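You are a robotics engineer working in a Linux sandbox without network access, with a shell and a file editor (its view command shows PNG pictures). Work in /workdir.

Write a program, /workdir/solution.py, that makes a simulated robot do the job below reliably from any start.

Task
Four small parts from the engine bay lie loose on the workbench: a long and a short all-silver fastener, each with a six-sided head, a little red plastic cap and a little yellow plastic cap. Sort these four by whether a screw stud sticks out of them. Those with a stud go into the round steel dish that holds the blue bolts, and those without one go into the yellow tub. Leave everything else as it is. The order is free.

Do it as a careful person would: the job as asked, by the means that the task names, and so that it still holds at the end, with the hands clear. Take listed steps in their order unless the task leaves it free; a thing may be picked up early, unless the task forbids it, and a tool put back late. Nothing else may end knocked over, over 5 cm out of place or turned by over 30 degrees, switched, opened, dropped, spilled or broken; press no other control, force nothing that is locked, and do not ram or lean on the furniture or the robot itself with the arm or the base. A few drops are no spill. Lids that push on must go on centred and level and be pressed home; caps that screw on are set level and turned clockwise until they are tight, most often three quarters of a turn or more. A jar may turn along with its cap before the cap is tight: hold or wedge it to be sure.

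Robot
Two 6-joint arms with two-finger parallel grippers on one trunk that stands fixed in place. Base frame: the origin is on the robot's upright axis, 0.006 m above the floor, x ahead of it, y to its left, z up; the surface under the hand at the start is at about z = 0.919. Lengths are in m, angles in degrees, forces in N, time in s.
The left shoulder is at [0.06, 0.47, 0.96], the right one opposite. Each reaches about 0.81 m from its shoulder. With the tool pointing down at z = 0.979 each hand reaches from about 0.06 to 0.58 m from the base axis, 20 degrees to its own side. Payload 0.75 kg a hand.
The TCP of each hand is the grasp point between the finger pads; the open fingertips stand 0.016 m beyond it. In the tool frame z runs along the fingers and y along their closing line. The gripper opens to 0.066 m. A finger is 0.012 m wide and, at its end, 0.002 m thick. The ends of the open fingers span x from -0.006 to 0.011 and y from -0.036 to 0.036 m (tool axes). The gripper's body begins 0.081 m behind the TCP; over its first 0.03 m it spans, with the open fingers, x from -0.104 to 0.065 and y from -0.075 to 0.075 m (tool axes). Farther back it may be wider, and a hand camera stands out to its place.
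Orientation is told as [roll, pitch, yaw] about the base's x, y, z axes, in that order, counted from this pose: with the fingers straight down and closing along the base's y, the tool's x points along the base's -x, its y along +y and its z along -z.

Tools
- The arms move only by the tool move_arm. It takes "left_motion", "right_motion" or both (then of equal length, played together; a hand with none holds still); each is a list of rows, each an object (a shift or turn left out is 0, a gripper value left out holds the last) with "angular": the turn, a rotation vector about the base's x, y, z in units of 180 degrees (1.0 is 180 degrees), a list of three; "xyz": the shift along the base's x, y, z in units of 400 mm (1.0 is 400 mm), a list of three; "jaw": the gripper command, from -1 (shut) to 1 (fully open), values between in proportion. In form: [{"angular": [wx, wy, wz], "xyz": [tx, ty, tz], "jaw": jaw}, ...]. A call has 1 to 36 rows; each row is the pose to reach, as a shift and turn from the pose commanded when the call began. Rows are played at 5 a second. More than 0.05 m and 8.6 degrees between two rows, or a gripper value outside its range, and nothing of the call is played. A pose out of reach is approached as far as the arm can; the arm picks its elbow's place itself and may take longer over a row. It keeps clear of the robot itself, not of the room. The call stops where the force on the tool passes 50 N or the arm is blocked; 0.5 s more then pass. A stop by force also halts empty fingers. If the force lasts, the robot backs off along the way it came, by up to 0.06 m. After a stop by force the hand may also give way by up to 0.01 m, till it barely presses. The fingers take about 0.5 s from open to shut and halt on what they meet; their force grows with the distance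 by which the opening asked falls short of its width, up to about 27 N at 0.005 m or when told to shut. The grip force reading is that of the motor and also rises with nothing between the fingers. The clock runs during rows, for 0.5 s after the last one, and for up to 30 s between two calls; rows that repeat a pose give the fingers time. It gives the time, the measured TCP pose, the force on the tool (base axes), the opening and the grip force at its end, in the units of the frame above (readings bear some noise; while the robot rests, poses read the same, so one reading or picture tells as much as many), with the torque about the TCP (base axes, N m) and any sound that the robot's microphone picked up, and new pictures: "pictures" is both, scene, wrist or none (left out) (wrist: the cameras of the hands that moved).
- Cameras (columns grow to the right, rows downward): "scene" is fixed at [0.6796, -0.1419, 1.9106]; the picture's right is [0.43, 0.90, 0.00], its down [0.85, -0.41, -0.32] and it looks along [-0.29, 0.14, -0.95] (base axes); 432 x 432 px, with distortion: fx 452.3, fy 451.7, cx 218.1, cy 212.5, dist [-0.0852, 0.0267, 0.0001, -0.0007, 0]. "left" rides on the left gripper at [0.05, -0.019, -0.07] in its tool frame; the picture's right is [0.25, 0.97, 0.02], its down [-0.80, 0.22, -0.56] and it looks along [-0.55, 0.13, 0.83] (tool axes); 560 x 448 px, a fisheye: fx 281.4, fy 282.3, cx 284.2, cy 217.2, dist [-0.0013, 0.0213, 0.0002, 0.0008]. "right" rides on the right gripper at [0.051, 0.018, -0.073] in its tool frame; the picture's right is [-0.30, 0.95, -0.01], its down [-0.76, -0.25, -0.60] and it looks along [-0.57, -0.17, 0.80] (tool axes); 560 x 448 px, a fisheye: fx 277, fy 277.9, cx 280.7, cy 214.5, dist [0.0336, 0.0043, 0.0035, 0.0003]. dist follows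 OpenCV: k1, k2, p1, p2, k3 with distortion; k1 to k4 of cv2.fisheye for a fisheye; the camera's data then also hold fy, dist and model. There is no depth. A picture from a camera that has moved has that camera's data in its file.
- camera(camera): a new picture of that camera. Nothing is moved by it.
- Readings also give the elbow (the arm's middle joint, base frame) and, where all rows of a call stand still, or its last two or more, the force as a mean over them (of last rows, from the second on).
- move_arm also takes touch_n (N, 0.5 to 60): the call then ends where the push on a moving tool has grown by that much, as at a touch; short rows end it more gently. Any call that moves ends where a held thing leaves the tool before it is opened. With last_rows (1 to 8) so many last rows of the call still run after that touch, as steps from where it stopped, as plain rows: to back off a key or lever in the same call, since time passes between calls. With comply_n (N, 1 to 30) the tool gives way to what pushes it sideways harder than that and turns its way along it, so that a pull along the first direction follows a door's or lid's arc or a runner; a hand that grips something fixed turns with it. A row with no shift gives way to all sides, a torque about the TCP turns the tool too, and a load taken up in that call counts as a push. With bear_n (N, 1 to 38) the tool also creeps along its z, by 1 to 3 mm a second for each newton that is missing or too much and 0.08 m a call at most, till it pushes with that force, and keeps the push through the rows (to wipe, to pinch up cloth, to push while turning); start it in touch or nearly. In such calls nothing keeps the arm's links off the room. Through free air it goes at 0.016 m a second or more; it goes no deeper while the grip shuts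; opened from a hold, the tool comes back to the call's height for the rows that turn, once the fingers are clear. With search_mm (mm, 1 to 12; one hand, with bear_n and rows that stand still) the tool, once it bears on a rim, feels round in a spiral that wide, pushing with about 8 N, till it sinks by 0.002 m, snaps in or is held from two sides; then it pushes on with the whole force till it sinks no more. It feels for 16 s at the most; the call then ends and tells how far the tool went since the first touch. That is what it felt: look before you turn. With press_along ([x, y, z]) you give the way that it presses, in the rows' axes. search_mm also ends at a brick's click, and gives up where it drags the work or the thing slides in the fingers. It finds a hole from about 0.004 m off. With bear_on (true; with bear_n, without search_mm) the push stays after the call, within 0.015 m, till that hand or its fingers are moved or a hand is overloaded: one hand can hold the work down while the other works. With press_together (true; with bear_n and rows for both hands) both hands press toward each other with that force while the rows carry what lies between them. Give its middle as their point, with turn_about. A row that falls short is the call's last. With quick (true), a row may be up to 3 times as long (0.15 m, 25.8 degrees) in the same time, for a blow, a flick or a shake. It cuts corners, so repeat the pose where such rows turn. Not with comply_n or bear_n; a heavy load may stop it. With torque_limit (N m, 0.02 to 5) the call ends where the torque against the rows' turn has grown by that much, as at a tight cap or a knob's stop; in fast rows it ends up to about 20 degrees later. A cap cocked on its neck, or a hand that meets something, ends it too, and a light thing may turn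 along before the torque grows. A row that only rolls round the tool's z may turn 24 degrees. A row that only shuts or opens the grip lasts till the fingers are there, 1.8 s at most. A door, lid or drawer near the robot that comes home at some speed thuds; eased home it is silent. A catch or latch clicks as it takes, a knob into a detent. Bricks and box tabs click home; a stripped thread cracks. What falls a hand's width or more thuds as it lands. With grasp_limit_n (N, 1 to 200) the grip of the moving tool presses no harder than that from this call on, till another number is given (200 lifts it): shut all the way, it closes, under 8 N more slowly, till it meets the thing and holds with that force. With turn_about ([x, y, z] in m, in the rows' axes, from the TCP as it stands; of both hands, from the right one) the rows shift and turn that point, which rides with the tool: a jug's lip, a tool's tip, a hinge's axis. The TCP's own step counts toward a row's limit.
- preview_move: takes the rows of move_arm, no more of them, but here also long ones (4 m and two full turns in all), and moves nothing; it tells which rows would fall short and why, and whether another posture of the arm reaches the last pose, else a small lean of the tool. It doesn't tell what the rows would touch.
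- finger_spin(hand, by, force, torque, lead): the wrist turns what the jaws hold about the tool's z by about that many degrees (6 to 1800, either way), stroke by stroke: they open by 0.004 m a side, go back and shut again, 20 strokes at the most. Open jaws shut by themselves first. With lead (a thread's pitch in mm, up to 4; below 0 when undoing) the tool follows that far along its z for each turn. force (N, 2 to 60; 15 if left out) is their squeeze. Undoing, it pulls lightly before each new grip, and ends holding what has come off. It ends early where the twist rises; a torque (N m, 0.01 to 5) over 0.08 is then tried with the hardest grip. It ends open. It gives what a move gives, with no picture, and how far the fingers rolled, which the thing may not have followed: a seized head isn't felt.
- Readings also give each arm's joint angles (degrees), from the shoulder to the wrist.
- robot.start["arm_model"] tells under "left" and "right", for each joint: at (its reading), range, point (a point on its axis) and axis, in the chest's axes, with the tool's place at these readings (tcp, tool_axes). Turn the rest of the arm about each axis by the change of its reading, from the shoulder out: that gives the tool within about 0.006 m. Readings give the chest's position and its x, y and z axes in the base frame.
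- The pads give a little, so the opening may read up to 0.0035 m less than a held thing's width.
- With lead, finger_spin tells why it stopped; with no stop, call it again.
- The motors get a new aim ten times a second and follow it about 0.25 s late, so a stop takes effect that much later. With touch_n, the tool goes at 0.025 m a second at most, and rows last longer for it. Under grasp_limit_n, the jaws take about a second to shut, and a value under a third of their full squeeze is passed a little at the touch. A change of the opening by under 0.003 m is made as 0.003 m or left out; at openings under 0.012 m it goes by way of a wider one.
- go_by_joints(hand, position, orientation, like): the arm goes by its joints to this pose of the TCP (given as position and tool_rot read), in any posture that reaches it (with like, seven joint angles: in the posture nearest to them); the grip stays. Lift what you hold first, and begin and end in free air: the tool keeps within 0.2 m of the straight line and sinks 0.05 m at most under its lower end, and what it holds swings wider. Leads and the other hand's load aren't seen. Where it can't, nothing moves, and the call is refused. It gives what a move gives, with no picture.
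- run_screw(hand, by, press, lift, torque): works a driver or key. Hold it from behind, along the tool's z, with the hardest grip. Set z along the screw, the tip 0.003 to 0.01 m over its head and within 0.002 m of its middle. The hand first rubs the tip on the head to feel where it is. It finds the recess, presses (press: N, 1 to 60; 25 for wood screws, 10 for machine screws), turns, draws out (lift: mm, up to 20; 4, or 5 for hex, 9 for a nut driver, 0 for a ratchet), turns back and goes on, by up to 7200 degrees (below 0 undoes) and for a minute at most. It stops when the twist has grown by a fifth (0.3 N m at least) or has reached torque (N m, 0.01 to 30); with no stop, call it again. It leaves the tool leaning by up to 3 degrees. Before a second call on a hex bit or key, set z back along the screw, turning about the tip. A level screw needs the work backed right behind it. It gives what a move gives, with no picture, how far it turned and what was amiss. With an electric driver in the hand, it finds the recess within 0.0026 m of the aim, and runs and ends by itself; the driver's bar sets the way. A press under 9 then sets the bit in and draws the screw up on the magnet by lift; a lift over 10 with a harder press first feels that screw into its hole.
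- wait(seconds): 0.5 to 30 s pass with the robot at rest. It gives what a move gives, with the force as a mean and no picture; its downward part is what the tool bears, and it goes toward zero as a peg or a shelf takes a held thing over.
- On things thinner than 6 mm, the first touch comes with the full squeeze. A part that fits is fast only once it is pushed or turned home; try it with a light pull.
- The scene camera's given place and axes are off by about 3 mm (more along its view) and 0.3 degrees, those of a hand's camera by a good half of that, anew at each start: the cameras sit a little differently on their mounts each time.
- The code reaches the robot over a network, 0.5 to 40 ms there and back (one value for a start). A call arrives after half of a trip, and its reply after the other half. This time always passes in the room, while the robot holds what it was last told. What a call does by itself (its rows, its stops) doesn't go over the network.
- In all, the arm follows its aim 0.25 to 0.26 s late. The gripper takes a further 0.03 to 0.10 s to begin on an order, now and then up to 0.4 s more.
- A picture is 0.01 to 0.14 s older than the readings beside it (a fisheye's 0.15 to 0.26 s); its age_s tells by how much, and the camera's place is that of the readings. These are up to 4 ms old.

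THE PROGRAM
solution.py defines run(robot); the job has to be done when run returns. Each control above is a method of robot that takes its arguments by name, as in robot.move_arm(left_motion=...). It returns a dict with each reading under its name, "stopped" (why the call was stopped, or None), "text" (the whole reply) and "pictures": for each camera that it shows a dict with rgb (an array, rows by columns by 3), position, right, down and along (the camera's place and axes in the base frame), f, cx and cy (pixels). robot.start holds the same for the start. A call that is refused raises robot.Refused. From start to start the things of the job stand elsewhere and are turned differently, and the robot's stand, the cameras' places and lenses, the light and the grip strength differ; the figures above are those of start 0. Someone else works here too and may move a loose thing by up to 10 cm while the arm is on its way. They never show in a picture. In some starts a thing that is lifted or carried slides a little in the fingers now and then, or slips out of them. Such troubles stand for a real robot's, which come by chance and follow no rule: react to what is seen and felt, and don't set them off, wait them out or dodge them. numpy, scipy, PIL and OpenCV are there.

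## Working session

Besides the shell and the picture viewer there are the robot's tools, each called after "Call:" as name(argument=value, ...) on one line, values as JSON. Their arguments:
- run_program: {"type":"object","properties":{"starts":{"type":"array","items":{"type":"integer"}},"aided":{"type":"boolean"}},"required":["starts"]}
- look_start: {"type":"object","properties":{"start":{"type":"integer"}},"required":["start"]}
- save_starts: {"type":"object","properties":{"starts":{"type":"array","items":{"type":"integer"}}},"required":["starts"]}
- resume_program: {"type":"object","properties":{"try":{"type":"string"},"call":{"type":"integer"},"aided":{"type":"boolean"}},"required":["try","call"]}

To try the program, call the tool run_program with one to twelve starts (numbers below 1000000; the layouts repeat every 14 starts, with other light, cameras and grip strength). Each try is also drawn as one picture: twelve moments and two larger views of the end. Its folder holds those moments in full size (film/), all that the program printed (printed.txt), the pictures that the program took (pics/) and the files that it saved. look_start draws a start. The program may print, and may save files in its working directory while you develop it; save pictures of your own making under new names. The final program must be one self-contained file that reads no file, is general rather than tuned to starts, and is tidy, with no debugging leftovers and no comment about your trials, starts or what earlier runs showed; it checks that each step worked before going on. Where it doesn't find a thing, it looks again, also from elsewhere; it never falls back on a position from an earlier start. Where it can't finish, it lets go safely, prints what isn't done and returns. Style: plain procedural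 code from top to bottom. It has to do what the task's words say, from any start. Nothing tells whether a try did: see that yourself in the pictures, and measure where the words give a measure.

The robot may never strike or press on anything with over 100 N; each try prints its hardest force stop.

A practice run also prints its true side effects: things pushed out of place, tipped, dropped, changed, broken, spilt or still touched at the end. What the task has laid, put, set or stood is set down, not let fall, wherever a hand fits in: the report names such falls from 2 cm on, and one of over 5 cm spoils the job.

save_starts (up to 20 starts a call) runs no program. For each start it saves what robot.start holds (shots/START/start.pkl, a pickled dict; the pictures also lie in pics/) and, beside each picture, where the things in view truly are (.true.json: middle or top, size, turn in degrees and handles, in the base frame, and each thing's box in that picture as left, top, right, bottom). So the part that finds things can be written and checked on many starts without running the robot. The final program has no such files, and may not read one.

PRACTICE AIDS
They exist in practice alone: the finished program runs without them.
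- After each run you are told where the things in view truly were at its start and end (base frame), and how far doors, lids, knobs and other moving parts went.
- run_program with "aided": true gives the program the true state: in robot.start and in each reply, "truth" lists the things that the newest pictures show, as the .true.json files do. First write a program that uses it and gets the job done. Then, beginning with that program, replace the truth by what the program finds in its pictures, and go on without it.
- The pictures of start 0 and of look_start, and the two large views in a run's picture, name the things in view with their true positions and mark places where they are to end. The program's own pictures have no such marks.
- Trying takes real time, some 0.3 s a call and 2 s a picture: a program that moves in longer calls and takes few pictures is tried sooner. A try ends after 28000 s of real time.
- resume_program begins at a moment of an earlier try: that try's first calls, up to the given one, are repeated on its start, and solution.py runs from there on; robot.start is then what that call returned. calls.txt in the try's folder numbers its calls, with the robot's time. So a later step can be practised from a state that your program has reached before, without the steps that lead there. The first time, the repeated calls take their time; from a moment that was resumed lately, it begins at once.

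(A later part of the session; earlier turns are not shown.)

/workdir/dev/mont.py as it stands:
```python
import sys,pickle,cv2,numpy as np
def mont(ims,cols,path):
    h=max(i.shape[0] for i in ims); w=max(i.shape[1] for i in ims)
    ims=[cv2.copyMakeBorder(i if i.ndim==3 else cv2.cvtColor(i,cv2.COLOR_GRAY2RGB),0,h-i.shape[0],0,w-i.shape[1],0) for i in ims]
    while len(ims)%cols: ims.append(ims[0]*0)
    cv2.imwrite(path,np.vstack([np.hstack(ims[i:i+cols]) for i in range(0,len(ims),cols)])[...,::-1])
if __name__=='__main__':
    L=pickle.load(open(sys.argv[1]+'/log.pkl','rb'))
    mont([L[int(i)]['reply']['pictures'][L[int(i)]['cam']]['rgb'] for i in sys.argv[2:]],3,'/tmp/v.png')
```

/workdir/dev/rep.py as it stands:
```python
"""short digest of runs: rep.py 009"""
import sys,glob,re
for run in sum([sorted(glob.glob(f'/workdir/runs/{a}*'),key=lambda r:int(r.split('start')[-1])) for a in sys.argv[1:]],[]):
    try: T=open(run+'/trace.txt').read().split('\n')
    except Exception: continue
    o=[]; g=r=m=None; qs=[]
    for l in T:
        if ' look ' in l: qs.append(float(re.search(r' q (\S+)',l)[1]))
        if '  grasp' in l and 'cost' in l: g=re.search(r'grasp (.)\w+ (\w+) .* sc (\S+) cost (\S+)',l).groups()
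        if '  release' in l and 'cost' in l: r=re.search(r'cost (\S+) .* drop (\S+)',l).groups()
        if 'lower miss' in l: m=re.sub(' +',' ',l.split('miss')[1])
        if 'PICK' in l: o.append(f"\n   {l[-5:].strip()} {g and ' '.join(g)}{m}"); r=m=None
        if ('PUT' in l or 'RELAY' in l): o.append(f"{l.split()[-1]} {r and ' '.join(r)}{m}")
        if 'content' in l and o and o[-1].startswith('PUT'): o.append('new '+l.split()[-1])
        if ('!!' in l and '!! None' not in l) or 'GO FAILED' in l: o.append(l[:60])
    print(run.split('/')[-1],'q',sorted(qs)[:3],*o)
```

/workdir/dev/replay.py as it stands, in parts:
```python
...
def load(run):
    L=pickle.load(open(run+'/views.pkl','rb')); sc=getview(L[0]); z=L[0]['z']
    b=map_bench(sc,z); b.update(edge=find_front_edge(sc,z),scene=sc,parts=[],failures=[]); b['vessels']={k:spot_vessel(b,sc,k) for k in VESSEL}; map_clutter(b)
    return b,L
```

View /workdir/runs/010_start31/film.png

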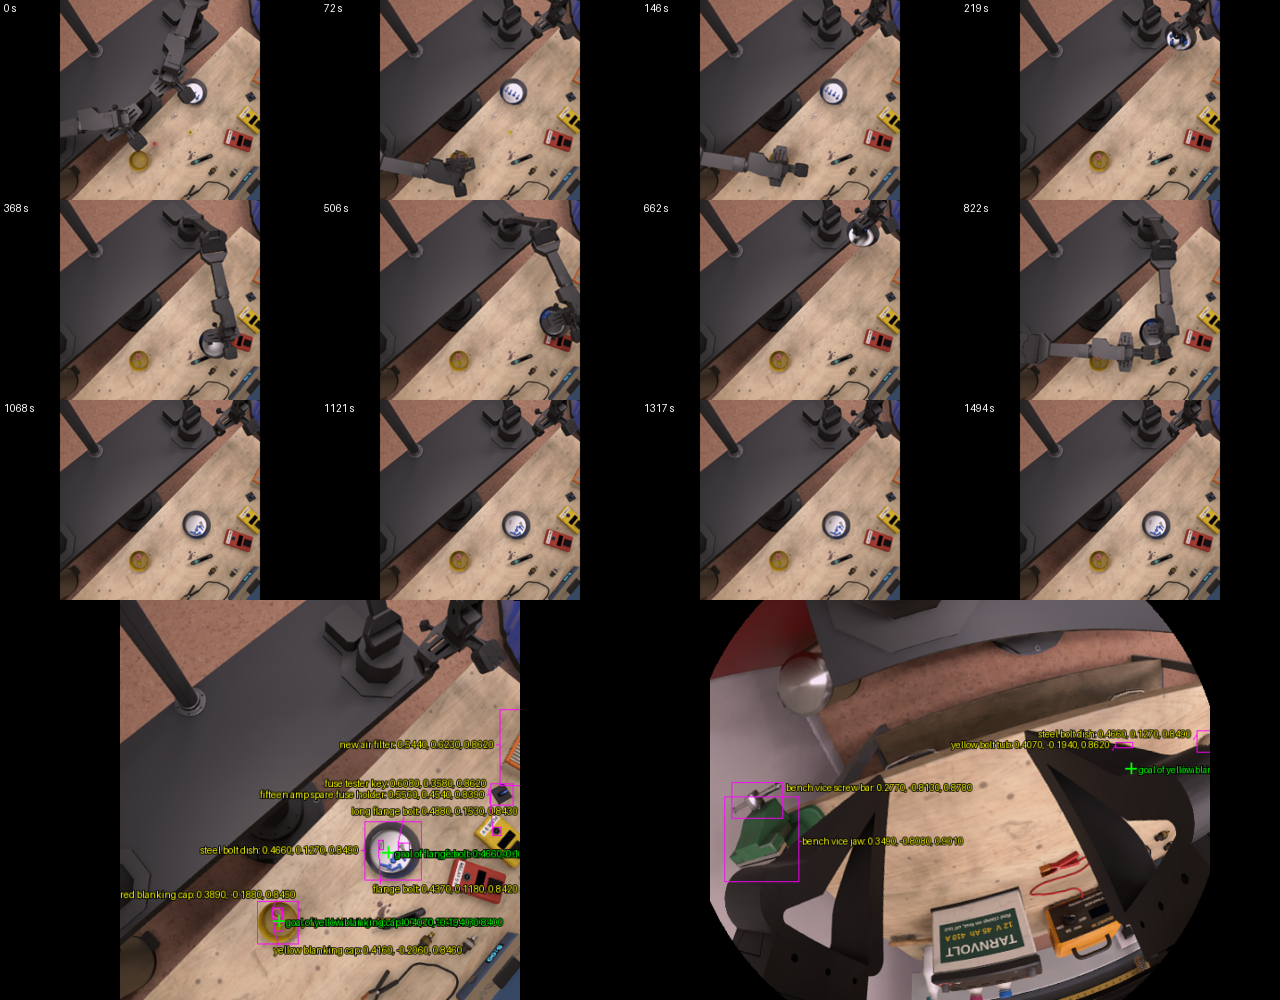

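```bash
cd /workdir && grep -v "stops so far" runs/010_start31/trace.txt | awk -F'[][]' '{split($2,a," "); if (a[1]>=165 && a[1]<=222) print}' | grep -v known | cut -c1-220
```

```text
[ 166.8 #102] look 19 left at [351.4 103.3 131.8] q 0.82 shift [-8.9 -2.5 -6.5] twist [-2.6 -1.9  1.3] gap 0.066 {'dish': '[330.1 250.6]', 'tub': '[ 406.2 -190.9]'} 0.9s
[ 166.8 #102]   grasp left bolt [354.8  96.6] yaw 264 size 38.0 sc 0.92 cost 0.09 [-96.   0.   0.] width 18.3 0.0s
[ 170.3 #103]     move left [354.6  94.6 919.2] [-96.   0.   0.] miss [ 1.2 -2.1  4.3] [-1.9 -1.7  0.5] slack 1 gap 0.066
[ 171.3 #105] look 20 left at [356.   93.4  98.9] q 0.81 shift [-9.  -1.8 -7.1] twist [-2.8 -1.9  1.5] gap 0.066 {'dish': '[330.1 250.6]', 'tub': '[ 406.2 -190.9]'} 0.6s
[ 171.3 #105]   grasp left bolt [354.7  95.1] yaw 264 size 36.0 sc 0.89 cost 0.09 [-96.   0.   0.] width 17.3 0.1s
[ 173.6 #106]   gap asked 33.3 got 33.099999999999994
[ 174.3 #107]     move left [354.5  93.  903.6] [-96.   0.   0.] miss [-1.2  2.2 -1.6] [ 0.2  0.2 -0.1] slack 3 gap 0.0331
[ 175.1 #108]     move left [354.5  93.  884. ] [-96.   0.   0.] miss [ 1.5 -1.8  3.9] [ 0.   0.1 -0.1] slack 0 gap 0.0331
[ 175.8 #109]     move left [354.5  93.  869.9] [-96.   0.   0.] miss [-0.1 -0.2  0.1] [-0.1  0.1 -0. ] slack 0 gap 0.0331
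[ 176.5 #110]     move left [354.5  93.  852.6] [-96.   0.   0.] miss [-0.1 -0.2 -0.6] [-0.2 -0.1  0.1] slack 1 gap 0.0331
[ 177.3 #111]     move left [354.5  93.  843.6] [-96.   0.   0.] miss [ 0.1 -0.5  0.1] [-0.2 -0.1  0.1] slack 1 gap 0.0331
[ 178.0 #112]     move left [354.5  93.  839.5] [-96.   0.   0.] miss [ 0.3 -0.6  3. ] [-0.2 -0.2  0.1] slack 0 gap 0.0331
[ 178.7 #113]     move left [354.5  93.  839.2] [-96.   0.   0.] miss [ 0.2 -0.6  3.4] [-0.2 -0.2  0.1] slack 0 gap 0.0331
[ 178.7 #113] lower miss [ 0.2 -0.6  3.4]
[ 180.1 #114]   gap asked 0 got 15.8
[ 181.6 #115]     move left [352.3  92.3 927.7] [-96.   0.  -0.] miss [-0.7  4.1 -9.3] [2.9 1.7 0. ] slack 23 gap 0.0158
[ 182.3 #116]     move left [352.3  92.3 927.7] [-96.   0.  -0.] miss [ 1.6 -2.4  3.6] [-0.2  0.1  0.2] slack 19 gap 0.0158
[ 182.3 #116] PICK True
[ 182.3 #116]   release left cost 0.87 [0. 0. 0.] spot [330.1 282.6 827.7] drop 0.0 1.4s
[ 182.3 #116]   release right cost 10.08 [ 60. -48.   0.] spot [318.1 218.6 827.7] drop 26.6 0.0s
[ 186.7 #117]     move left [330.1 250.6 937.7] [-39.   0.   0.] miss [-0.6 -4.1 14.5] [ 0.9  0.8 -0.6] slack 9 gap 0.0158
[ 187.7 #119]   TRUTH moved long flange bolt [0.355, 0.077, 0.839] -> [0.337, 0.234, 0.95] tilt 10
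[ 187.7 #119] look 21 left at [330.  250.2 130.9] q 0.86 shift [-10.9   1.3  -5.8] twist [-2.5 -1.9  1.7] gap 0.0158 {'dish': '[330.6 250.1]', 'tub': '[ 406.2 -190.9]'} 0.5s
[ 187.7 #119]   content dish new mm2 0
[ 187.7 #119]   release left cost 0.75 [-15.   0.   0.] spot [330.6 282.1 827.7] drop 0.0 1.5s
[ 191.5 #120]     move left [324.  283.9 932.7] [-15.   0.   0.] miss [-1.  -0.6 16.6] [ 0.3  0.8 -0.3] slack 6 gap 0.0158
[ 192.2 #121]     move left [324.  283.9 932.7] [-15.   0.   0.] miss [-0.5  0.1  4.9] [-0.4 -0.5  0.1] slack 2 gap 0.0158
[ 193.3 #123]   TRUTH moved long flange bolt [0.337, 0.234, 0.95] -> [0.334, 0.271, 0.933] tilt 9
[ 193.3 #123] look 22 left at [324.8 286.6 113.3] q 0.86 shift [-10.8   3.4  -5.8] twist [-2.4 -1.9  1.9] gap 0.0158 {'dish': '[330.6 250.1]', 'tub': '[ 406.2 -190.9]'} 0.5s
[ 194.5 #124]     move left [324.  283.9 918. ] [-15.   0.   0.] miss [1.8 1.3 8.3] [-0.8 -1.   0.4] slack 0 gap 0.0158
[ 195.3 #125]     move left [324.  283.9 908.3] [-15.   0.   0.] miss [-0.1 -0.6  0.2] [-0.1 -0.1 -0. ] slack 0 gap 0.0158
[ 196.0 #126]     move left [324.  283.9 890.5] [-15.   0.   0.] miss [-0.6 -0.6 -0.2] [-0.1 -0.1 -0.1] slack 0 gap 0.0158
[ 196.9 #127]     move left [324.  283.9 872.3] [-15.   0.   0.] miss [-0.2 -0.8 -1.3] [ 0.1  0.1 -0.1] slack 1 gap 0.0158
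[ 197.6 #128]     move left [324.  283.9 856.6] [-15.   0.   0.] miss [-0.2 -1.1  0.9] [ 0.2  0.4 -0.2] slack 1 gap 0.0158
[ 198.3 #129]     move left [324.  283.9 849.8] [-15.   0.   0.] miss [ 0.4  0.5 -0.1] [ 0.1 -0.3  0.3] slack 1 gap 0.0158
[ 199.1 #130]     move left [324.  283.9 846.1] [-15.   0.   0.] miss [0.3 0.8 1.2] [ 0.1 -0.3  0.3] slack 0 gap 0.0158
[ 199.8 #131]     move left [324.  283.9 846.1] [-15.   0.   0.] miss [0.5 0.2 1. ] [-0.4 -0.3 -0.2] slack 0 gap 0.0158
[ 200.6 #132]     move left [324.  283.9 846.1] [-15.   0.   0.] miss [0.6 0.2 1. ] [-0.2 -0.2 -0.2] slack 0 gap 0.0158
[ 201.3 #133]     move left [324.  283.9 846.1] [-15.   0.   0.] miss [0.5 0.2 1. ] [-0.2 -0.2  0.2] slack 0 gap 0.0158
[ 202.0 #134]     move left [324.  283.9 846.1] [-15.   0.   0.] miss [0.6 0.2 1.1] [0.  0.  0.2] slack 0 gap 0.0158
[ 202.8 #135]     move left [324.  283.9 846.1] [-15.   0.   0.] miss [0.6 0.2 1.1] [0.  0.  0.2] slack 0 gap 0.0158
[ 202.8 #135] lower miss [0.6 0.2 1.1]
[ 204.1 #136]   gap asked 24.8 got 23.3
[ 205.2 #137]   gap asked 19.8 got 23.3
[ 206.6 #138]     move left [324.5 284.  922.7] [-15.   0.   0.] miss [-6.   4.  -2.5] [2.2 3.5 0.1] slack 23 gap 0.0233
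[ 207.3 #139]     move left [324.5 284.  922.7] [-15.   0.   0.] miss [ 2.2 -2.8  4.2] [-0.  -0.4 -0.2] slack 19 gap 0.0233
[ 207.3 #139] PUT
[ 213.2 #140]   gap asked 66.0 got 61.0
[ 214.8 #141]     move left [330.6 250.1 937.7] [-39.   0.   0.] miss [-0.6  3.9 11.7] [-1.6 -1.7  0.5] slack 11 gap 0.0612
[ 215.8 #143]   TRUTH moved long flange bolt [0.334, 0.271, 0.933] -> [0.344, 0.249, 0.946] tilt 6
[ 215.8 #143]   TRUTH moved steel bolt dish [0.332, 0.237, 0.849] -> [0.327, 0.218, 0.952] tilt 4
[ 215.8 #143] look 23 left at [328.5 252.1 127.4] q 0.51 shift [-10.7   1.3  -5. ] twist [-2.6 -1.9  1.8] gap 0.0612 {'dish': '[330.6 250.1]', 'tub': '[ 406.2 -190.9]'} 0.6s
[ 219.2 #144]     move left [ 230.   470.  1042.7] [0. 0. 0.] miss [-0.1 -9.6  9.4] [-0.1  1.1 -0.6] slack 14 gap 0.0612
[ 219.2 #145]   TRUTH moved long flange bolt [0.344, 0.249, 0.946] -> [0.243, 0.468, 1.048] tilt 9
[ 219.2 #145]   TRUTH moved steel bolt dish [0.327, 0.218, 0.952] -> [0.249, 0.434, 1.054] tilt 1
[ 219.2 #146] scene 24 {'dish': array([330.6, 250.1]), 'tub': array([ 406.2, -190.9])}
```

```bash
cd /workdir && cat src/d_shapes.py; cat dev/show.py dev/replay.py
```

```text
# ---------------------------------------------------------------- shapes

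def circle(count):
    angle = np.linspace(0, 2 * np.pi, count, endpoint=False)
    return np.stack([np.cos(angle), np.sin(angle), 0 * angle], -1)


def finger_sections(gap):
    """Outlines of both fingers at steps from their ends upward, in tool axes."""
    depth = np.arange(0, 0.095, 0.004)[:, None]
    x = TIP[0] + 0.005 * np.array([-1, 0, 1, 1, 0, -1]) + depth * [-0.19, 0, 0.38, 0.2, 0, -0.3]
    y = gap / 2 + np.minimum(0.002 + 0.49 * depth, 0.04) * [0, 0, 0, 1, 1, 1]
    return np.array([np.dstack([x, side * y, TIP[2] - depth + 0 * x]) for side in (1, -1)])


def hand_points(gap):
    """Points of the fingers and of the undersides of camera, rail and mount, in tool axes."""
    pieces = (finger_sections(gap), level_grid((0.05, 0), (0.015, 0.035), 0.0075, -0.06),
              level_grid((0, 0), (0.05, 0.075), 0.0125, -0.081),
              level_grid((-0.08, 0), (0.025, 0.035), 0.0125, -0.081))
    return np.vstack([piece.reshape(-1, 3) for piece in pieces])


def bolt_body(length, yaw, slim=1.0):
    """End rings of the shank, flange and head, about the spot of the bench under the flange.

    The yaw points from the head to the tip. With slim under 1 only the upper sides are kept.
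    """
    radius = np.interp(length, BOLT_LENGTHS, FLANGE_RADII)
    shank = length - radius
    along, side, top = (turn(yaw * UP) @ turn([0, np.arctan(0.56 * radius / shank), 0])).T
    ring = slim * circle(16) @ [side, top, along] + (1 - slim) * UP
    pieces = (((0, shank), 0.43), ((-0.13 * radius, 0), 1.0), ((-radius, 0), 0.77))
    return np.array([[radius * UP + end * along + width * radius * ring for end in ends]
                     for ends, width in pieces])


def part_points(bench, part):
    """Points on the outline of a part, and the point at which to grip it."""
    foot = np.r_[part["centre"], bench["z"]]
    if part["kind"] == "bolt":
        body = bolt_body(part["length"], part["yaw"])
        return foot + body.reshape(-1, 3), foot + body[1:].reshape(-1, 3).mean(0)
    radius = part["radius"]
    body = np.vstack([0.85 * circle(24), circle(24) + CAP_HEIGHT * UP])
    return foot + radius * body, foot + radius * 0.9 * CAP_HEIGHT * UP


def vessel_points(bench, vessel):
    rim = vessel["radius"] * circle(40)
    body = np.vstack([vessel["foot"] * rim, rim + vessel["height"] * UP])
    return body + np.r_[vessel["centre"], bench["z"]]


def hull_mask(shape, groups):
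    """A mask with the convex hull of each group of pixels (column, row) filled."""
    mask = np.zeros(shape[:2], np.uint8)
    for pixels in groups:
        hull = cv2.convexHull(np.round(pixels.reshape(-1, 2) * 16).astype(np.int32))
        cv2.fillConvexPoly(mask, hull, 1, shift=4)
    return mask > 0


def free_sight(view, arm):
    """Where a hand's picture lies within the lens and is not hidden by the fingers or their load."""
    def pixels(points):
        return project(view, points @ arm["axes"].T + arm["position"])

    rows, columns = np.indices(view["rgb"].shape[:2])
    free = np.hypot(columns - view["cx"], rows - view["cy"]) < 1.02 * view["f"]
    slices = [finger[i:i + 2] for finger in pixels(finger_sections(arm["gap"]))
              for i in range(len(finger))]
    dark = tones(blur(view["rgb"], 1.0))[0] < -0.3
    free &= ~(grow(hull_mask(free.shape, slices), 12) & grow(dark, 2))
    if arm["grasp"]:
        free &= ~grow(hull_mask(free.shape, [pixels(arm["grasp"]["load"])]), 16)
    return free


def finger_offset(view, arm):
    """How clearly the fingertips show, and where (tool axes) from the place they should have."""
    step = np.linspace(0.1, 1, 10)[:, None]
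    edges = TIP + np.vstack([[-0.005, 0, 0] + step * [-0.0038, 0, -0.02],
                             [0.005, 0, 0] + step * [0.0025, 0, -0.0067],
                             [-0.0033, 0, 0] + step * [0.006, 0, 0]])
    edges = np.array([edges + [0, side * (arm["gap"] / 2 + 0.0005), 0] for side in (1, -1)])
    outward = np.repeat([[-1, 0, 0.19], [1, 0, 0.38], [0, 0, 1]], len(step), axis=0)
    light = blur(np.minimum(np.exp(tones(view["rgb"])[0]), 0.8), 0.8)

    def contrast(offset, width):
        outer, inner = (sample(view, light, (edges + offset + way) @ arm["axes"].T + arm["position"])
                        for way in (width * outward, -width * outward))
        return np.mean(outer - inner)

    offset = sharpest(contrast, np.zeros(3), (0.004, 0.0015, 0.0006))
    return contrast(offset, 0.0006) * (np.linalg.norm(offset) < 0.009), offset

import sys,pickle,cv2,numpy as np; sys.path.insert(0,'/workdir/dev')
from mont import mont
ims=[]
for a in sys.argv[1:]:
    if ':' in a: run,a=a.split(':'); L=pickle.load(open(f'/workdir/runs/{run}/views.pkl','rb'))
    im=np.ascontiguousarray(L[int(a)]['view']['rgb'].astype(np.uint8)); cv2.putText(im,f'{run} {a}',(5,440 if len(im)>440 else 20),0,0.6,(255,0,255),2); ims.append(cv2.resize(im,None,fx=0.8,fy=0.8,interpolation=cv2.INTER_AREA))
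mont(ims,3,'/tmp/v.png')
import sys,pickle,glob,os; sys.path.insert(0,'/workdir/dev')
from sol import *
from mont import mont
from multiprocessing import Pool
cv2.setNumThreads(1); np.set_printoptions(precision=2,suppress=True,linewidth=200)
def runs_of(*pats): return [r for a in pats for r in sorted(glob.glob(f'/workdir/runs/{a}'+('' if 'start' in a else '*'))) if os.path.exists(r+'/views.pkl')]
def tag(run): return run.split('/')[-1].replace('_start','/').lstrip('0')
def getview(l):
    v=dict(l['view'],rgb=unclipped(l['view']['rgb'].clip(0,255)))
    if 'free' not in v:
        if 'arm' in l: p,R=true_pose(l['arm']); v['free']=free_sight(v,dict(position=p,axes=R,gap=l['arm']['gap'],grasp=None))
        else: v['free']=np.ones(v['rgb'].shape[:2],bool)
    return v
def load(run):
    L=pickle.load(open(run+'/views.pkl','rb')); sc=getview(L[0]); z=L[0]['z']
    b=map_bench(sc,z); b.update(edge=find_front_edge(sc,z),scene=sc,parts=[],failures=[]); b['vessels']={k:spot_vessel(b,sc,k) for k in VESSEL}; map_clutter(b)
    return b,L
```

```bash
cd /workdir && grep -v "stops so far" runs/010_start31/trace.txt | awk -F'[][]' '{split($2,a," "); if (a[1]<=167) print}' | grep -E "look|scene|vessel|content" | cut -c1-220; python - <<'E'
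import pickle
L=pickle.load(open('/workdir/runs/010_start31/views.pkl','rb'))
print(L[1]['truth']['steel bolt dish'], L[1]['z'])
E
python dev/show.py 010_start31:0 1 2 21 22 23
```

```text
[  17.9 #4] scene 0 {'dish': array([332., 248.]), 'tub': array([ 406., -192.])}
[  24.9 #7] look 1 left at [318.9 261.2 129.7] q 0.89 shift [-10.7   1.9  -4.7] twist [-2.5 -2.   1.9] gap 0.066 {'dish': '[329. 251.]', 'tub': '[ 406. -192.]'} 0.5s
[  24.9 #7]   vessel ('dish', array([330.1, 250.6]), np.float64(71.9), np.float64(33.3))
[  24.9 #7]   content dish new mm2 142
[  32.6 #11] look 2 right at [ 400.  -193.1  126.9] q 0.85 shift [-0.   4.5 -5.4] twist [ 4.1  0.7 -2.2] gap 0.066 {'dish': '[330.1 250.6]', 'tub': '[ 406.  -189.5]'} 0.6s
[  32.6 #11]   vessel ('tub', array([ 404.7, -190.4]), np.float64(46.3), np.float64(61.8))
[  32.6 #11]   content tub new mm2 0
[  36.0 #14] look 3 right at [395.9 -81.2 129.7] q 0.85 shift [ 0.6  3.9 -6.7] twist [ 4.2  0.7 -1.5] gap 0.066 {'dish': '[330.1 250.6]', 'tub': '[ 405.2 -189.4]'} 1.0s
[  39.5 #16] look 4 right at [395.8 -81.1 129.6] q 0.86 shift [ 0.7  4.  -6.7] twist [ 4.3  0.7 -1.5] gap 0.066 {'dish': '[330.1 250.6]', 'tub': '[ 404.2 -187.4]'} 0.9s
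[  42.6 #19] look 5 right at [400.4 -76.3 106.5] q 0.84 shift [ 0.8  3.4 -7.5] twist [ 4.2  0.7 -1.7] gap 0.066 {'dish': '[330.1 250.6]', 'tub': '[ 404.2 -186.9]'} 1.0s
[  56.9 #31] look 6 right at [ 405.1 -183.3  126.1] q 0.85 shift [-0.3  3.9 -6.8] twist [ 4.1  0.7 -2.2] gap 0.0228 {'dish': '[330.1 250.6]', 'tub': '[ 403.7 -190.9]'} 0.5s
[  56.9 #31]   content tub new mm2 129
[  63.4 #35] look 7 right at [ 400.8 -185.3  106.2] q 0.86 shift [ 1.2  3.7 -4.5] twist [ 4.2  0.7 -2.1] gap 0.0228 {'dish': '[330.1 250.6]', 'tub': '[ 404.2 -188.9]'} 0.7s
[  78.2 #48] look 8 right at [ 405.4 -187.   118.2] q 0.85 shift [ 0.4  3.8 -5.8] twist [ 4.1  0.7 -2.3] gap 0.0658 {'dish': '[330.1 250.6]', 'tub': '[ 406.2 -190.4]'} 0.6s
[  78.2 #48]   content tub new mm2 831
[  82.2 #51] scene 9 {'dish': array([330.1, 250.6]), 'tub': array([ 406.2, -190.4])}
[  90.7 #54] look 10 left at [477.4 103.5 129.9] q 0.85 shift [-7.3  2.8 -5.7] twist [-2.6 -2.   0.6] gap 0.066 {'dish': '[330.1 250.6]', 'tub': '[ 406.2 -190.4]'} 0.6s
[ 103.5 #58] look 11 right at [441.1  40.3 123.7] q 0.83 shift [ 2.6 -0.5 -8.8] twist [ 4.1  0.6 -1.2] gap 0.0658 {'dish': '[330.1 250.6]', 'tub': '[ 406.2 -190.4]'} 0.9s
[ 107.5 #62] look 12 right at [467.1  74.2 107.9] q 0.83 shift [ 4.5 -3.3 -8.4] twist [ 4.1  0.5 -1.5] gap 0.0658 {'dish': '[330.1 250.6]', 'tub': '[ 406.2 -190.4]'} 0.7s
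[ 123.0 #75] look 13 right at [ 399.4 -188.5  138.4] q 0.87 shift [-0.5  4.2 -6.1] twist [ 4.2  0.7 -2. ] gap 0.0216 {'dish': '[330.1 250.6]', 'tub': '[ 405.7 -191.4]'} 0.5s
[ 123.0 #75]   content tub new mm2 98
[ 131.1 #79] look 14 right at [ 406.  -199.1  110. ] q 0.87 shift [-3.3  3.2 -9.9] twist [ 4.   0.8 -2.7] gap 0.0216 {'dish': '[330.1 250.6]', 'tub': '[ 407.7 -190.9]'} 0.5s
[ 146.7 #92] look 15 right at [ 409.5 -186.8  134.5] q 0.86 shift [-0.2  4.4 -6.2] twist [ 4.2  0.7 -1.9] gap 0.0658 {'dish': '[330.1 250.6]', 'tub': '[ 406.2 -190.9]'} 0.5s
[ 146.7 #92]   content tub new mm2 442
[ 150.9 #95] scene 16 {'dish': array([330.1, 250.6]), 'tub': array([ 406.2, -190.9])}
[ 150.9 #97] scene 17 {'dish': array([330.1, 250.6]), 'tub': array([ 406.2, -190.9])}
[ 161.4 #100] look 18 left at [351.4 103.2 131.6] q 0.81 shift [-8.8 -2.6 -6.7] twist [-2.6 -1.9  1.2] gap 0.066 {'dish': '[330.1 250.6]', 'tub': '[ 406.2 -190.9]'} 0.9s
[ 166.8 #102] look 19 left at [351.4 103.3 131.8] q 0.82 shift [-8.9 -2.5 -6.5] twist [-2.6 -1.9  1.3] gap 0.066 {'dish': '[330.1 250.6]', 'tub': '[ 406.2 -190.9]'} 0.9s
{'name': 'steel bolt dish', 'centre': [0.332, 0.237, 0.849], 'size': [0.143, 0.139, 0.032], 'yaw': 105.0, 'tilt': 0, 'foot_top_z': [0.833, 0.865]} 0.822732203793443
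```

View /tmp/v.png

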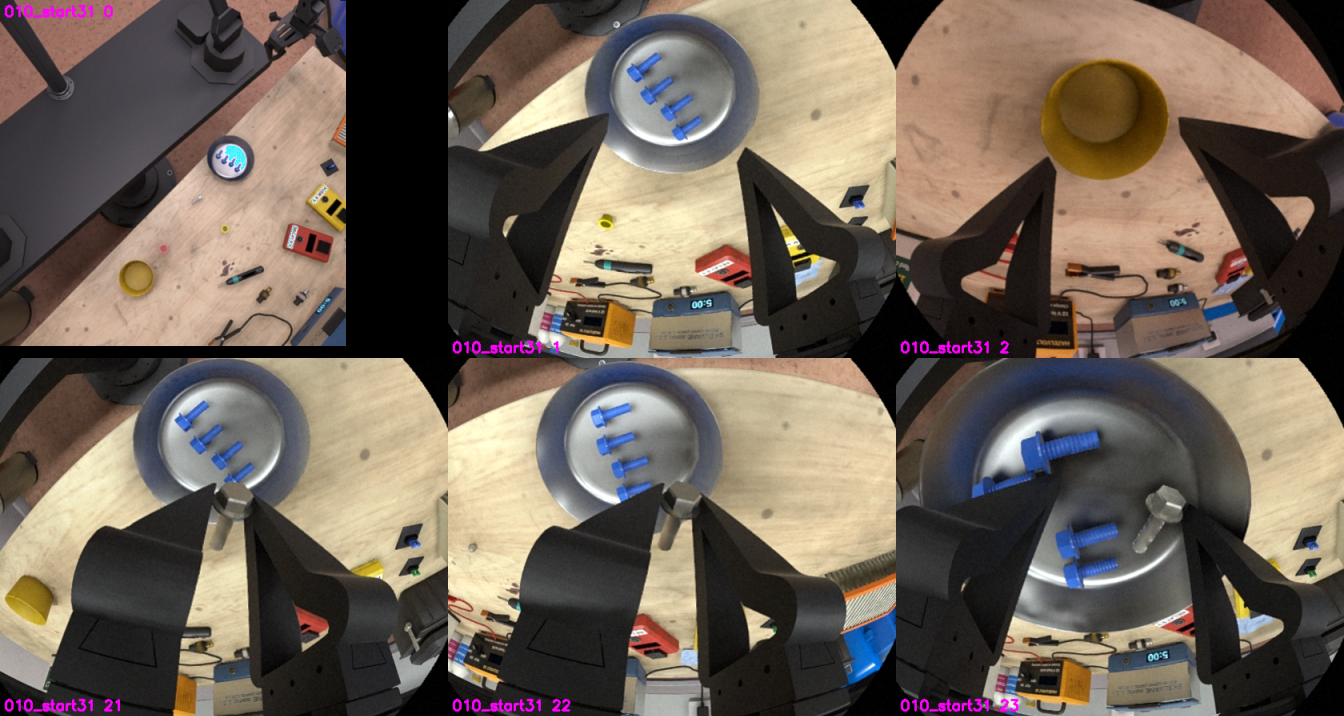

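```bash
cd /workdir && python dev/rep.py 010_start28 010_start29 010_start30 010_start32 010_start33 010_start34 010_start35 010_start37 | cut -c1-150; grep -E "grasp|release|PICK|RELAY|PUT" runs/010_start36/trace.txt | cut -c1-170 | sed -n 18,62p
```

```text
010_start28 q [0.62, 0.75, 0.81] 
   True l cap 0.98 0.00 [-0.1 -0.7 -0.6] PUT 1.29 2.1 [-0.3 -0. 0. ] new 143 
   True l cap 0.93 1.10 [ 0.6 -0.3 -1.5] PUT 3.16 4.1 [ 0.5 0.8 -1. ] new 994 
   True r bolt 0.89 0.73 [-0.1 0.1 -0.4] PUT 1.03 -0.1 [-0.6 0.7 -1.4] new 547 
   True r bolt 0.87 0.86 [ 0.5 -1.5 -0.5] PUT 1.61 0.5 [-0.2 -0.2 -0.5] new 489
010_start29 q [0.75, 0.76, 0.76] 
   True r cap 0.98 0.00 [-0.6 -0.5 -0.7] PUT 3.38 5.8None RELAY 0.00 0.0 [-0.6 -1.7 -0.9] 
   True r cap 0.98 0.00 [ 0. -0.4 0.2] PUT 3.82 6.6 [-0.6 -0.7 -1.5] new 856 
   True r cap 0.98 0.00 [-0.1 -1. -1.8] PUT 3.86 7.6 [ 0.5 -0.6 -2.9] new 822 
   True r bolt 0.80 0.33 [ 1.9 -0.5 -0.2] PUT 3.05 5.5 [-1. 1.1 -1. ] new 339 
   True r bolt 0.84 0.28 [-0.9 -1.5 -1.3] PUT 3.08 6.2 [ 0.8 -1.1 0.4] new 487
010_start30 q [0.82, 0.84, 0.85] 
   True r cap 0.95 0.62 [-1. -0.4 -0.5] PUT 5.49 12.6 [0.5 0.9 0.4] new 315 
   True r cap 0.98 0.02 [-0.1 0.4 -1.3] PUT 6.41 13.7 [-0.5 0.3 -0. ] new 795 
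   True l bolt 0.90 0.17 [ 0.4 -0.2 0.1] PUT 1.55 1.4 [-0.5 -0.7 -0.7] new 313 
   True l bolt 0.90 0.13 [-0.5 1.4 0.2] PUT 3.58 7.7 [-0.4 -0.5 0.3] new 536
010_start32 q [0.68, 0.76, 0.76] 
   True r cap 0.99 0.00 [-0.1 -2. -2. ] PUT 2.25 3.5 [ 0.3 -0.2 -0.5] new 771 
   True r cap 0.94 0.84 [ 0.9 1.1 -0.3] PUT 2.66 5.0 [ 1.6 0.2 -1. ] new 462 
   True l bolt 0.85 0.19 [ 1. -1.1 -0.8] PUT 2.48 3.7 [-0.2 -1. 0.1] new 578 
   True r bolt 0.90 1.07 [0.5 0.4 0.4] RELAY 0.43 0.5 [ 0.7 -0.6 0.5] 
   True r bolt 0.85 0.16 [ 0.7 0.1 -0.4] RELAY 0.67 1.2 [ 0.3 -0.8 -1.2] 
   True r bolt 0.86 0.16 [ 0.4 0.4 -0.3] RELAY 0.67 1.2 [1.3 0.6 0.5] 
   True l bolt 0.88 1.42 [0.9 0.2 1.9] PUT 2.59 2.8 [ 0.3 -1.3 0.3] new 371
010_start33 q [0.69, 0.69, 0.7] 
   True r cap 0.98 0.00 [-0.3 -0.4 -0.6] PUT 3.62 5.4 [-0.3 -0.3 -2.4] new 897 
   True r cap 0.98 0.00 [-0.9 -0.4 -0.8] PUT 3.39 5.3 [ 0.1 -0.2 -0.9] new 433 
   True r bolt 0.82 0.29 [-1.3 -0.6 0.1] RELAY 0.28 -0.0 [ 1.4 0.1 -0.4] 
   True l bolt 0.91 0.40 [ 1.2 -0.1 -0.1] PUT 1.10 -0.1 [ 0.5 1.4 -2.2] new 607 
   True r bolt 0.81 13.74 [-0.5 -0.2 0. ] RELAY 0.24 -0.1 [ 0.8 -0.3 -0. ] 
   True l bolt 0.90 0.39 [-0.3 -0.4 -0.4] PUT 1.42 1.1 [0.5 0.2 0.3] new 387
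010_start34 q [0.79, 0.81, 0.82] 
   True r cap 0.98 0.00 [-0.2 -0.2 -1.7] PUT 1.59 2.4 [-0.6 -2. -2.5] new 824 
   True r cap 0.97 0.15 [0.8 1.6 0. ] PUT 2.14 1.8 [ 0.2 0.1 -1.6] new 540 
   True r bolt 0.89 0.09 [0.5 0.3 2.9] PUT 0.73 -0.0 [1.4 0.1 0.3] new 507 
   True r bolt 0.79 2.20 [-0.8 -0.4 1.2] PUT 2.14 4.0 [-0.5 0.4 -0.5] new 407
010_start35 q [0.71, 0.74, 0.74] 
   True r cap 0.99 0.00 [ 0.4 -0.5 -1.9] PUT 3.44 6.0 [-0.5 -0.6 -0.5] new 654 
   True r cap 0.91 0.27 [ 0.2 -1.5 -5.3] PUT 3.26 3.9 [ 0.3 0.1 -0.9] new 461 
   True r bolt 0.86 0.11 [ 0.3 -1.6 -0.6] PUT 2.38 2.8 [-0.3 0.4 -1.5] new 385 
   True l bolt 0.79 2.30 [-0.4 -1.2 -0.7] PUT 2.27 4.3 [-0.4 2.1 -0.5] new 208
010_start37 q [0.73, 0.74, 0.76] 
   True r cap 0.99 0.00 [ 0.1 -0.6 0.4] PUT 5.23 11.4 [-0.3 -0.9 -0.2] new 774 
   True r cap 0.98 0.00 [-1.1 -0.7 -3.4] PUT 5.05 9.7 [0.3 0.8 0.2] new 595 
   True r bolt 0.88 0.00 [-0. -0.6 -0.2] RELAY 0.00 0.0 [ 0.3 -0.8 -1.4] 
   True l bolt 0.85 0.13 [-1. 0.3 -0.8] PUT 0.53 0.0 [-0.3 -0.1 -0.3] new 287 
   True l bolt 0.88 0.24 [-1.3 0.6 -1.7] PUT 3.76 7.6 [ 0.8 -0.1 0.2] new 299
[ 106.9 #78]   release right cost 6.70 [-120.   30.    0.] spot [ 627.  -480.6  940.9] drop 16.0 0.2s
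[ 106.9 #78]   release left None 0.0s
[ 110.8 #81]   release right cost 6.93 [  0. -18.   0.] spot [ 634.  -495.6  940.9] drop 20.3 0.2s
[ 124.0 #95] PUT
[ 142.3 #107]   grasp left bolt [ 452.8 -114. ] yaw 15 size 40.0 sc 0.84 cost 3.76 [-15. -48. -16.] width 19.0 0.0s
[ 142.3 #107]   release left cost 2.95 [-75. -36.   0.] spot [529.6  27.8 940.9] drop 2.8 0.2s
[ 142.3 #107]   release right cost 4.98 [ 45. -42.   0.] spot [517.6  39.8 940.9] drop 11.4 0.1s
[ 142.3 #107]   grasp right bolt [ 452.8 -114. ] yaw 15 size 40.0 sc 0.84 cost 0.05 [15. -6.  0.] width 19.2 0.0s
[ 142.3 #107]   release right cost 7.09 [ 45. -42.   0.] spot [533.6  35.8 940.9] drop 17.8 0.1s
[ 142.3 #107]   release left cost 5.68 [-60. -36.   0.] spot [529.6  19.8 940.9] drop 12.0 0.2s
[ 144.7 #109]   grasp right bolt [ 454.2 -113.2] yaw 15 size 38.0 sc 0.84 cost 0.05 [15. -6.  0.] width 18.3 0.1s
[ 148.8 #112]   grasp right bolt [ 452.5 -112.8] yaw 12 size 42.0 sc 0.83 cost 0.06 [12. -6. -0.] width 20.2 0.1s
[ 160.2 #123] PICK True
[ 160.2 #123]   release right cost 7.54 [ 45. -42.   0.] spot [533.6  35.8 940.9] drop 19.5 0.1s
[ 160.2 #123]   release left cost 5.32 [-15. -30.  -0.] spot [525.6  47.8 940.9] drop 11.5 0.2s
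[ 160.2 #123]   release right cost 1.12 [ 60. -18.   0.] spot [414.    0.  935.9] drop 2.9 0.1s
[ 177.8 #141] RELAY
[ 196.0 #152]   grasp left bolt [409.5  -3.8] yaw 60 size 38.0 sc 0.88 cost 0.71 [-120.  -24.    8.] width 18.1 0.0s
[ 196.0 #152]   release left cost 2.39 [-60. -36.   0.] spot [517.6  35.8 940.9] drop 3.8 0.1s
[ 196.0 #152]   release right cost 3.93 [ 45. -48.  -0.] spot [525.6  31.8 940.9] drop 7.2 0.0s
[ 196.0 #152]   grasp right bolt [409.5  -3.8] yaw 60 size 38.0 sc 0.88 cost 0.16 [ 60. -18.   0.] width 18.3 0.0s
[ 196.0 #152]   release right cost 6.34 [ 45. -42.   0.] spot [533.6  35.8 940.9] drop 15.9 0.0s
[ 196.0 #152]   release left cost 4.40 [-75. -36.   0.] spot [521.6  19.8 940.9] drop 8.6 0.2s
[ 198.1 #154]   grasp right bolt [409.5  -3.8] yaw 60 size 38.0 sc 0.88 cost 0.16 [ 60. -18.   0.] width 18.3 0.0s
[ 202.2 #159]   grasp right bolt [409.2  -4.2] yaw 60 size 38.0 sc 0.88 cost 0.16 [ 60. -18.   0.] width 18.3 0.0s
[ 212.3 #169] PICK True
[ 212.3 #169]   release right cost 6.34 [ 45. -42.   0.] spot [533.6  35.8 940.9] drop 15.9 0.1s
[ 212.3 #169]   release left cost 4.23 [-75. -36.   0.] spot [521.6  19.8 940.9] drop 8.6 0.2s
[ 212.3 #169]   release right cost 0.16 [ 60. -18.   0.] spot [414.    0.  935.9] drop 0.0 0.0s
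[ 226.5 #185] RELAY
[ 244.5 #196]   grasp left bolt [409.2  -6. ] yaw 57 size 38.0 sc 0.88 cost 0.81 [-108.  -18.    8.] width 17.8 0.0s
[ 244.5 #196]   release left cost 2.87 [-60. -36.   0.] spot [517.6  39.8 940.9] drop 5.9 0.1s
[ 244.5 #196]   release right cost 4.27 [ 45. -48.  -0.] spot [525.6  35.8 940.9] drop 8.7 0.0s
[ 244.5 #196]   grasp right bolt [409.2  -6. ] yaw 57 size 38.0 sc 0.88 cost 0.16 [ 57. -18.   0.] width 18.3 0.0s
[ 244.5 #196]   release right cost 6.34 [ 45. -42.   0.] spot [533.6  35.8 940.9] drop 15.9 0.1s
[ 244.5 #196]   release left cost 4.40 [-75. -36.   0.] spot [521.6  19.8 940.9] drop 8.6 0.2s
[ 246.7 #198]   grasp right bolt [409.3  -6. ] yaw 57 size 38.0 sc 0.88 cost 0.16 [ 57. -18.   0.] width 18.3 0.0s
[ 251.1 #203]   grasp right bolt [409.   -5.5] yaw 57 size 38.0 sc 0.88 cost 0.16 [ 57. -18.   0.] width 18.3 0.0s
[ 261.3 #213] PICK True
[ 261.3 #213]   release right cost 6.34 [ 45. -42.   0.] spot [533.6  35.8 940.9] drop 15.9 0.1s
[ 261.3 #213]   release left cost 4.23 [-75. -36.   0.] spot [521.6  19.8 940.9] drop 8.6 0.2s
[ 261.3 #213]   release right cost 0.16 [ 60. -18.   0.] spot [414.    0.  935.9] drop 0.0 0.0s
[ 278.0 #232] RELAY
[ 296.9 #243]   grasp left bolt [409.7  -6.1] yaw 63 size 38.0 sc 0.89 cost 0.70 [-117.  -24.    8.] width 18.1 0.0s
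[ 296.9 #243]   release left cost 2.39 [-60. -36.   0.] spot [517.6  35.8 940.9] drop 3.8 0.1s
```

```bash
cd /workdir && grep -v known runs/010_start29/trace.txt | awk '/PICK True/{f++} f==1' | cut -c1-210 | grep -v "scene" | head -32
```

```text
[  53.6 #27] PICK True
[  53.6 #27]   release right cost 3.38 [30. 12.  0.] spot [ 481.7 -199.3  815.8] drop 5.8 0.4s
[  53.6 #27]   release left None 0.0s
[  55.8 #28]     move right [ 493.7 -191.3  925.8] [33.  0.  0.] miss [-2.1  0.1 17.7] [ 1.2 -1.7  0.2] slack 5 gap 0.0219
[  56.8 #30]   TRUTH moved red blanking cap [0.365, -0.147, 0.819] -> [0.489, -0.188, 0.934] tilt 3
[  56.8 #30] look 5 right at [ 493.3 -189.9  133.3] q 0.86 shift [ 2.3 -6.4 -2.5] twist [-0.1  1.1  0.2] gap 0.0219 {'dish': '[353.8  50.5]', 'tub': '[ 493.7 -191.3]'} 0.6s
[  56.8 #30] PUT
[  56.8 #30]   release right cost 0.00 [60.  0.  0.] spot [300.  -56.  810.8] drop 0.0 0.0s
[  60.1 #31]     move right [302.2 -52.1 910.8] [60.  0.  0.] miss [ 3.6  1.5 11.5] [-1.   0.5 -0.6] slack 11 gap 0.0219
[  60.9 #32]     move right [302.2 -52.1 910.8] [60.  0.  0.] miss [ 1.4  1.4 -3.3] [-0.2  0.3  0.1] slack 15 gap 0.0219
[  61.9 #34]   TRUTH moved red blanking cap [0.489, -0.188, 0.934] -> [0.3, -0.054, 0.897] tilt 1
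[  61.9 #34] look 6 right at [303.3 -55.   96.3] q 0.81 shift [-1.8 -8.4 -2.6] twist [-0.   1.1  0.3] gap 0.0219 {'dish': '[353.8  50.5]', 'tub': '[ 493.7 -191.3]'} 0.6s
[  63.3 #35]     move right [302.2 -52.1 889.1] [60.  0.  0.] miss [ 0.8  1.9 13.3] [ 1.2 -0.5  0.3] slack 1 gap 0.0219
[  64.0 #36]     move right [302.2 -52.1 884.4] [60.  0.  0.] miss [-1.1 -0.1  2.2] [ 0.5 -0.2 -0.2] slack 0 gap 0.0219
[  64.7 #37]     move right [302.2 -52.1 868.6] [60.  0.  0.] miss [ 0.  -0.   0.5] [ 0.1 -0.4 -0. ] slack 0 gap 0.0219
[  65.4 #38]     move right [302.2 -52.1 851.1] [60.  0.  0.] miss [-0.8  0.8 -0.3] [-0.4  0.2 -0.1] slack 0 gap 0.0219
[  66.2 #39]     move right [302.2 -52.1 840.6] [60.  0.  0.] miss [ 0.2 -0.3 -0.4] [ 0.4 -0.   0.4] slack 1 gap 0.0219
[  66.9 #40]     move right [302.2 -52.1 835.3] [60.  0.  0.] miss [-0.6 -1.7 -1.9] [-0.1  0.2  0.1] slack 3 gap 0.0219
[  66.9 #40] lower miss [-0.6 -1.7 -0.9]
[  68.6 #41]   gap asked 30.9 got 30.8
[  69.7 #42]   gap asked 27.3 got 26.9
[  71.1 #43]     move right [301.8 -53.7 910.8] [60.  0.  0.] miss [-0.6 -2.7 -1.2] [-2.3  1.1 -0.1] slack 23 gap 0.0269
[  71.1 #43] RELAY
[  72.4 #44]   gap asked 66.0 got 66.0
[  73.4 #46]   TRUTH moved red blanking cap [0.3, -0.054, 0.897] -> [0.299, -0.052, 0.819] tilt 0
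[  73.4 #46] look 7 right at [300.9 -56.2  99.9] q 0.80 shift [-1.8 -8.1 -2.5] twist [-0.1  1.1  0.3] gap 0.066 {'dish': '[353.3  51. ]', 'tub': '[ 493.7 -191.3]'} 0.5s
[  78.1 #47]     move right [ 230.  -470.  1030.8] [0. 0. 0.] miss [-4.5  2.3 20.1] [-0.  -1.8 -0.3] slack 3 gap 0.066
[  85.2 #50]     move right [ 508.  -138.   925.8] [37.  0.  0.] miss [ 2.9 -2.8 16.3] [ 0.   0.1 -0.4] slack 7 gap 0.066
[  86.2 #52] look 9 right at [ 513.4 -136.7  131.4] q 0.82 shift [ 2.3 -6.5 -2.5] twist [-0.2  1.   0.2] gap 0.066 {'dish': '[353.3  51. ]', 'tub': '[ 506. -139.]'} 0.9s
[  86.2 #52]   vessel ('tub', array([ 506.5, -137.9]), np.float64(42.1), np.float64(55.5))
[  86.2 #52]   content tub new mm2 0
[  89.8 #53]     move right [301.5 -54.6 925.8] [60.  0.  0.] miss [2.  3.8 4.4] [-1.3  0.7  0.5] slack 19 gap 0.066
```

```bash
cd /workdir && grep -E "SEARCH|PICK|  grasp right bolt" runs/010_start33/trace.txt | cut -c1-150 | tail -22; grep known runs/010_start33/trace.txt | tail -1 | cut -c1-600;  python - <<'E'
import pickle
L=pickle.load(open('/workdir/runs/010_start33/views.pkl','rb'))
print([(k,v['centre']) for k,v in L[1]['truth'].items() if 'flange bolt' in k and 'blue' not in k], L[1]['z'])
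print([(i,l['n']) for i,l in enumerate(L) if l['by']=='scene'])
E
```

```text
[  55.9 #28] PICK True
[ 144.9 #75] SEARCH cap [372.9 -94.3] yaw 0 size 12.9 sc 0.98
[ 163.1 #91] PICK True
[ 205.1 #123] SEARCH None
[ 217.4 #128] SEARCH bolt [501.7 -48.9] yaw 60 size 38.0 sc 0.84
[ 217.4 #128]   grasp right bolt [501.7 -48.9] yaw 60 size 38.0 sc 0.84 cost 0.29 [ 60. -24.  -0.] width 18.3 0.0s
[ 220.8 #130]   grasp right bolt [501.7 -49.1] yaw 60 size 38.0 sc 0.84 cost 0.29 [ 60. -24.  -0.] width 18.3 0.0s
[ 225.2 #134]   grasp right bolt [502.7 -47.8] yaw 60 size 36.0 sc 0.82 cost 0.29 [ 60. -24.  -0.] width 17.3 0.0s
[ 237.8 #144] PICK True
[ 269.2 #168] SEARCH bolt [372.1  -9. ] yaw 57 size 42.0 sc 0.92
[ 269.2 #168]   grasp right bolt [372.1  -9. ] yaw 57 size 42.0 sc 0.92 cost 0.02 [57. -6.  0.] width 20.2 0.0s
[ 290.7 #187] PICK True
[ 571.0 #337] SEARCH None
[ 577.0 #340] SEARCH bolt [ 638.2 -184.2] yaw 6 size 24.0 sc 0.83
[ 577.0 #340]   grasp right bolt [ 638.2 -184.2] yaw 6 size 24.0 sc 0.83 cost 13.13 [  6. -24.  16.] width 13.6 0.1s
[ 582.6 #343]   grasp right bolt [ 638.1 -184.3] yaw 6 size 22.0 sc 0.75 cost 13.53 [  6. -24.  16.] width 12.5 0.1s
[ 586.9 #347]   grasp right bolt [ 638.9 -184.4] yaw 6 size 22.0 sc 0.81 cost 13.74 [  6. -24.  16.] width 12.5 0.1s
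[ 596.6 #356] PICK True
[ 629.2 #379] SEARCH bolt [373.3  -6.2] yaw 63 size 24.0 sc 0.89
[ 629.2 #379]   grasp right bolt [373.3  -6.2] yaw 63 size 24.0 sc 0.89 cost 0.02 [63. -6.  0.] width 13.8 0.0s
[ 660.2 #401] PICK True
[ 692.4 #430] SEARCH None
[ 687.5 #427]   known ['bolt [ 615.4 -127.3] yaw 66 size 28.0 sc 0.63', 'cap [707.6  72.7] yaw 0 size 12.3 sc 0.63', 'bolt [ 598.9 -162.6] yaw 90 size 28.0 sc 0.66', 'bolt [ 340.  -104.3] yaw 96 size 30.0 sc 0.62', 'bolt [342.8 -52.5] yaw 267 size 22.0 sc 0.67', 'bolt [635.4 222.6] yaw 279 size 36.0 sc 0.60', 'bolt [664.1 102.9] yaw 276 size 36.0 sc 0.64']
[('long flange bolt', [0.509, -0.042, 0.922]), ('flange bolt', [0.644, -0.184, 0.92])] 0.9103714426868066
[(0, 4), (8, 53), (20, 123), (21, 125), (27, 165), (34, 214), (75, 376), (82, 430)]
```

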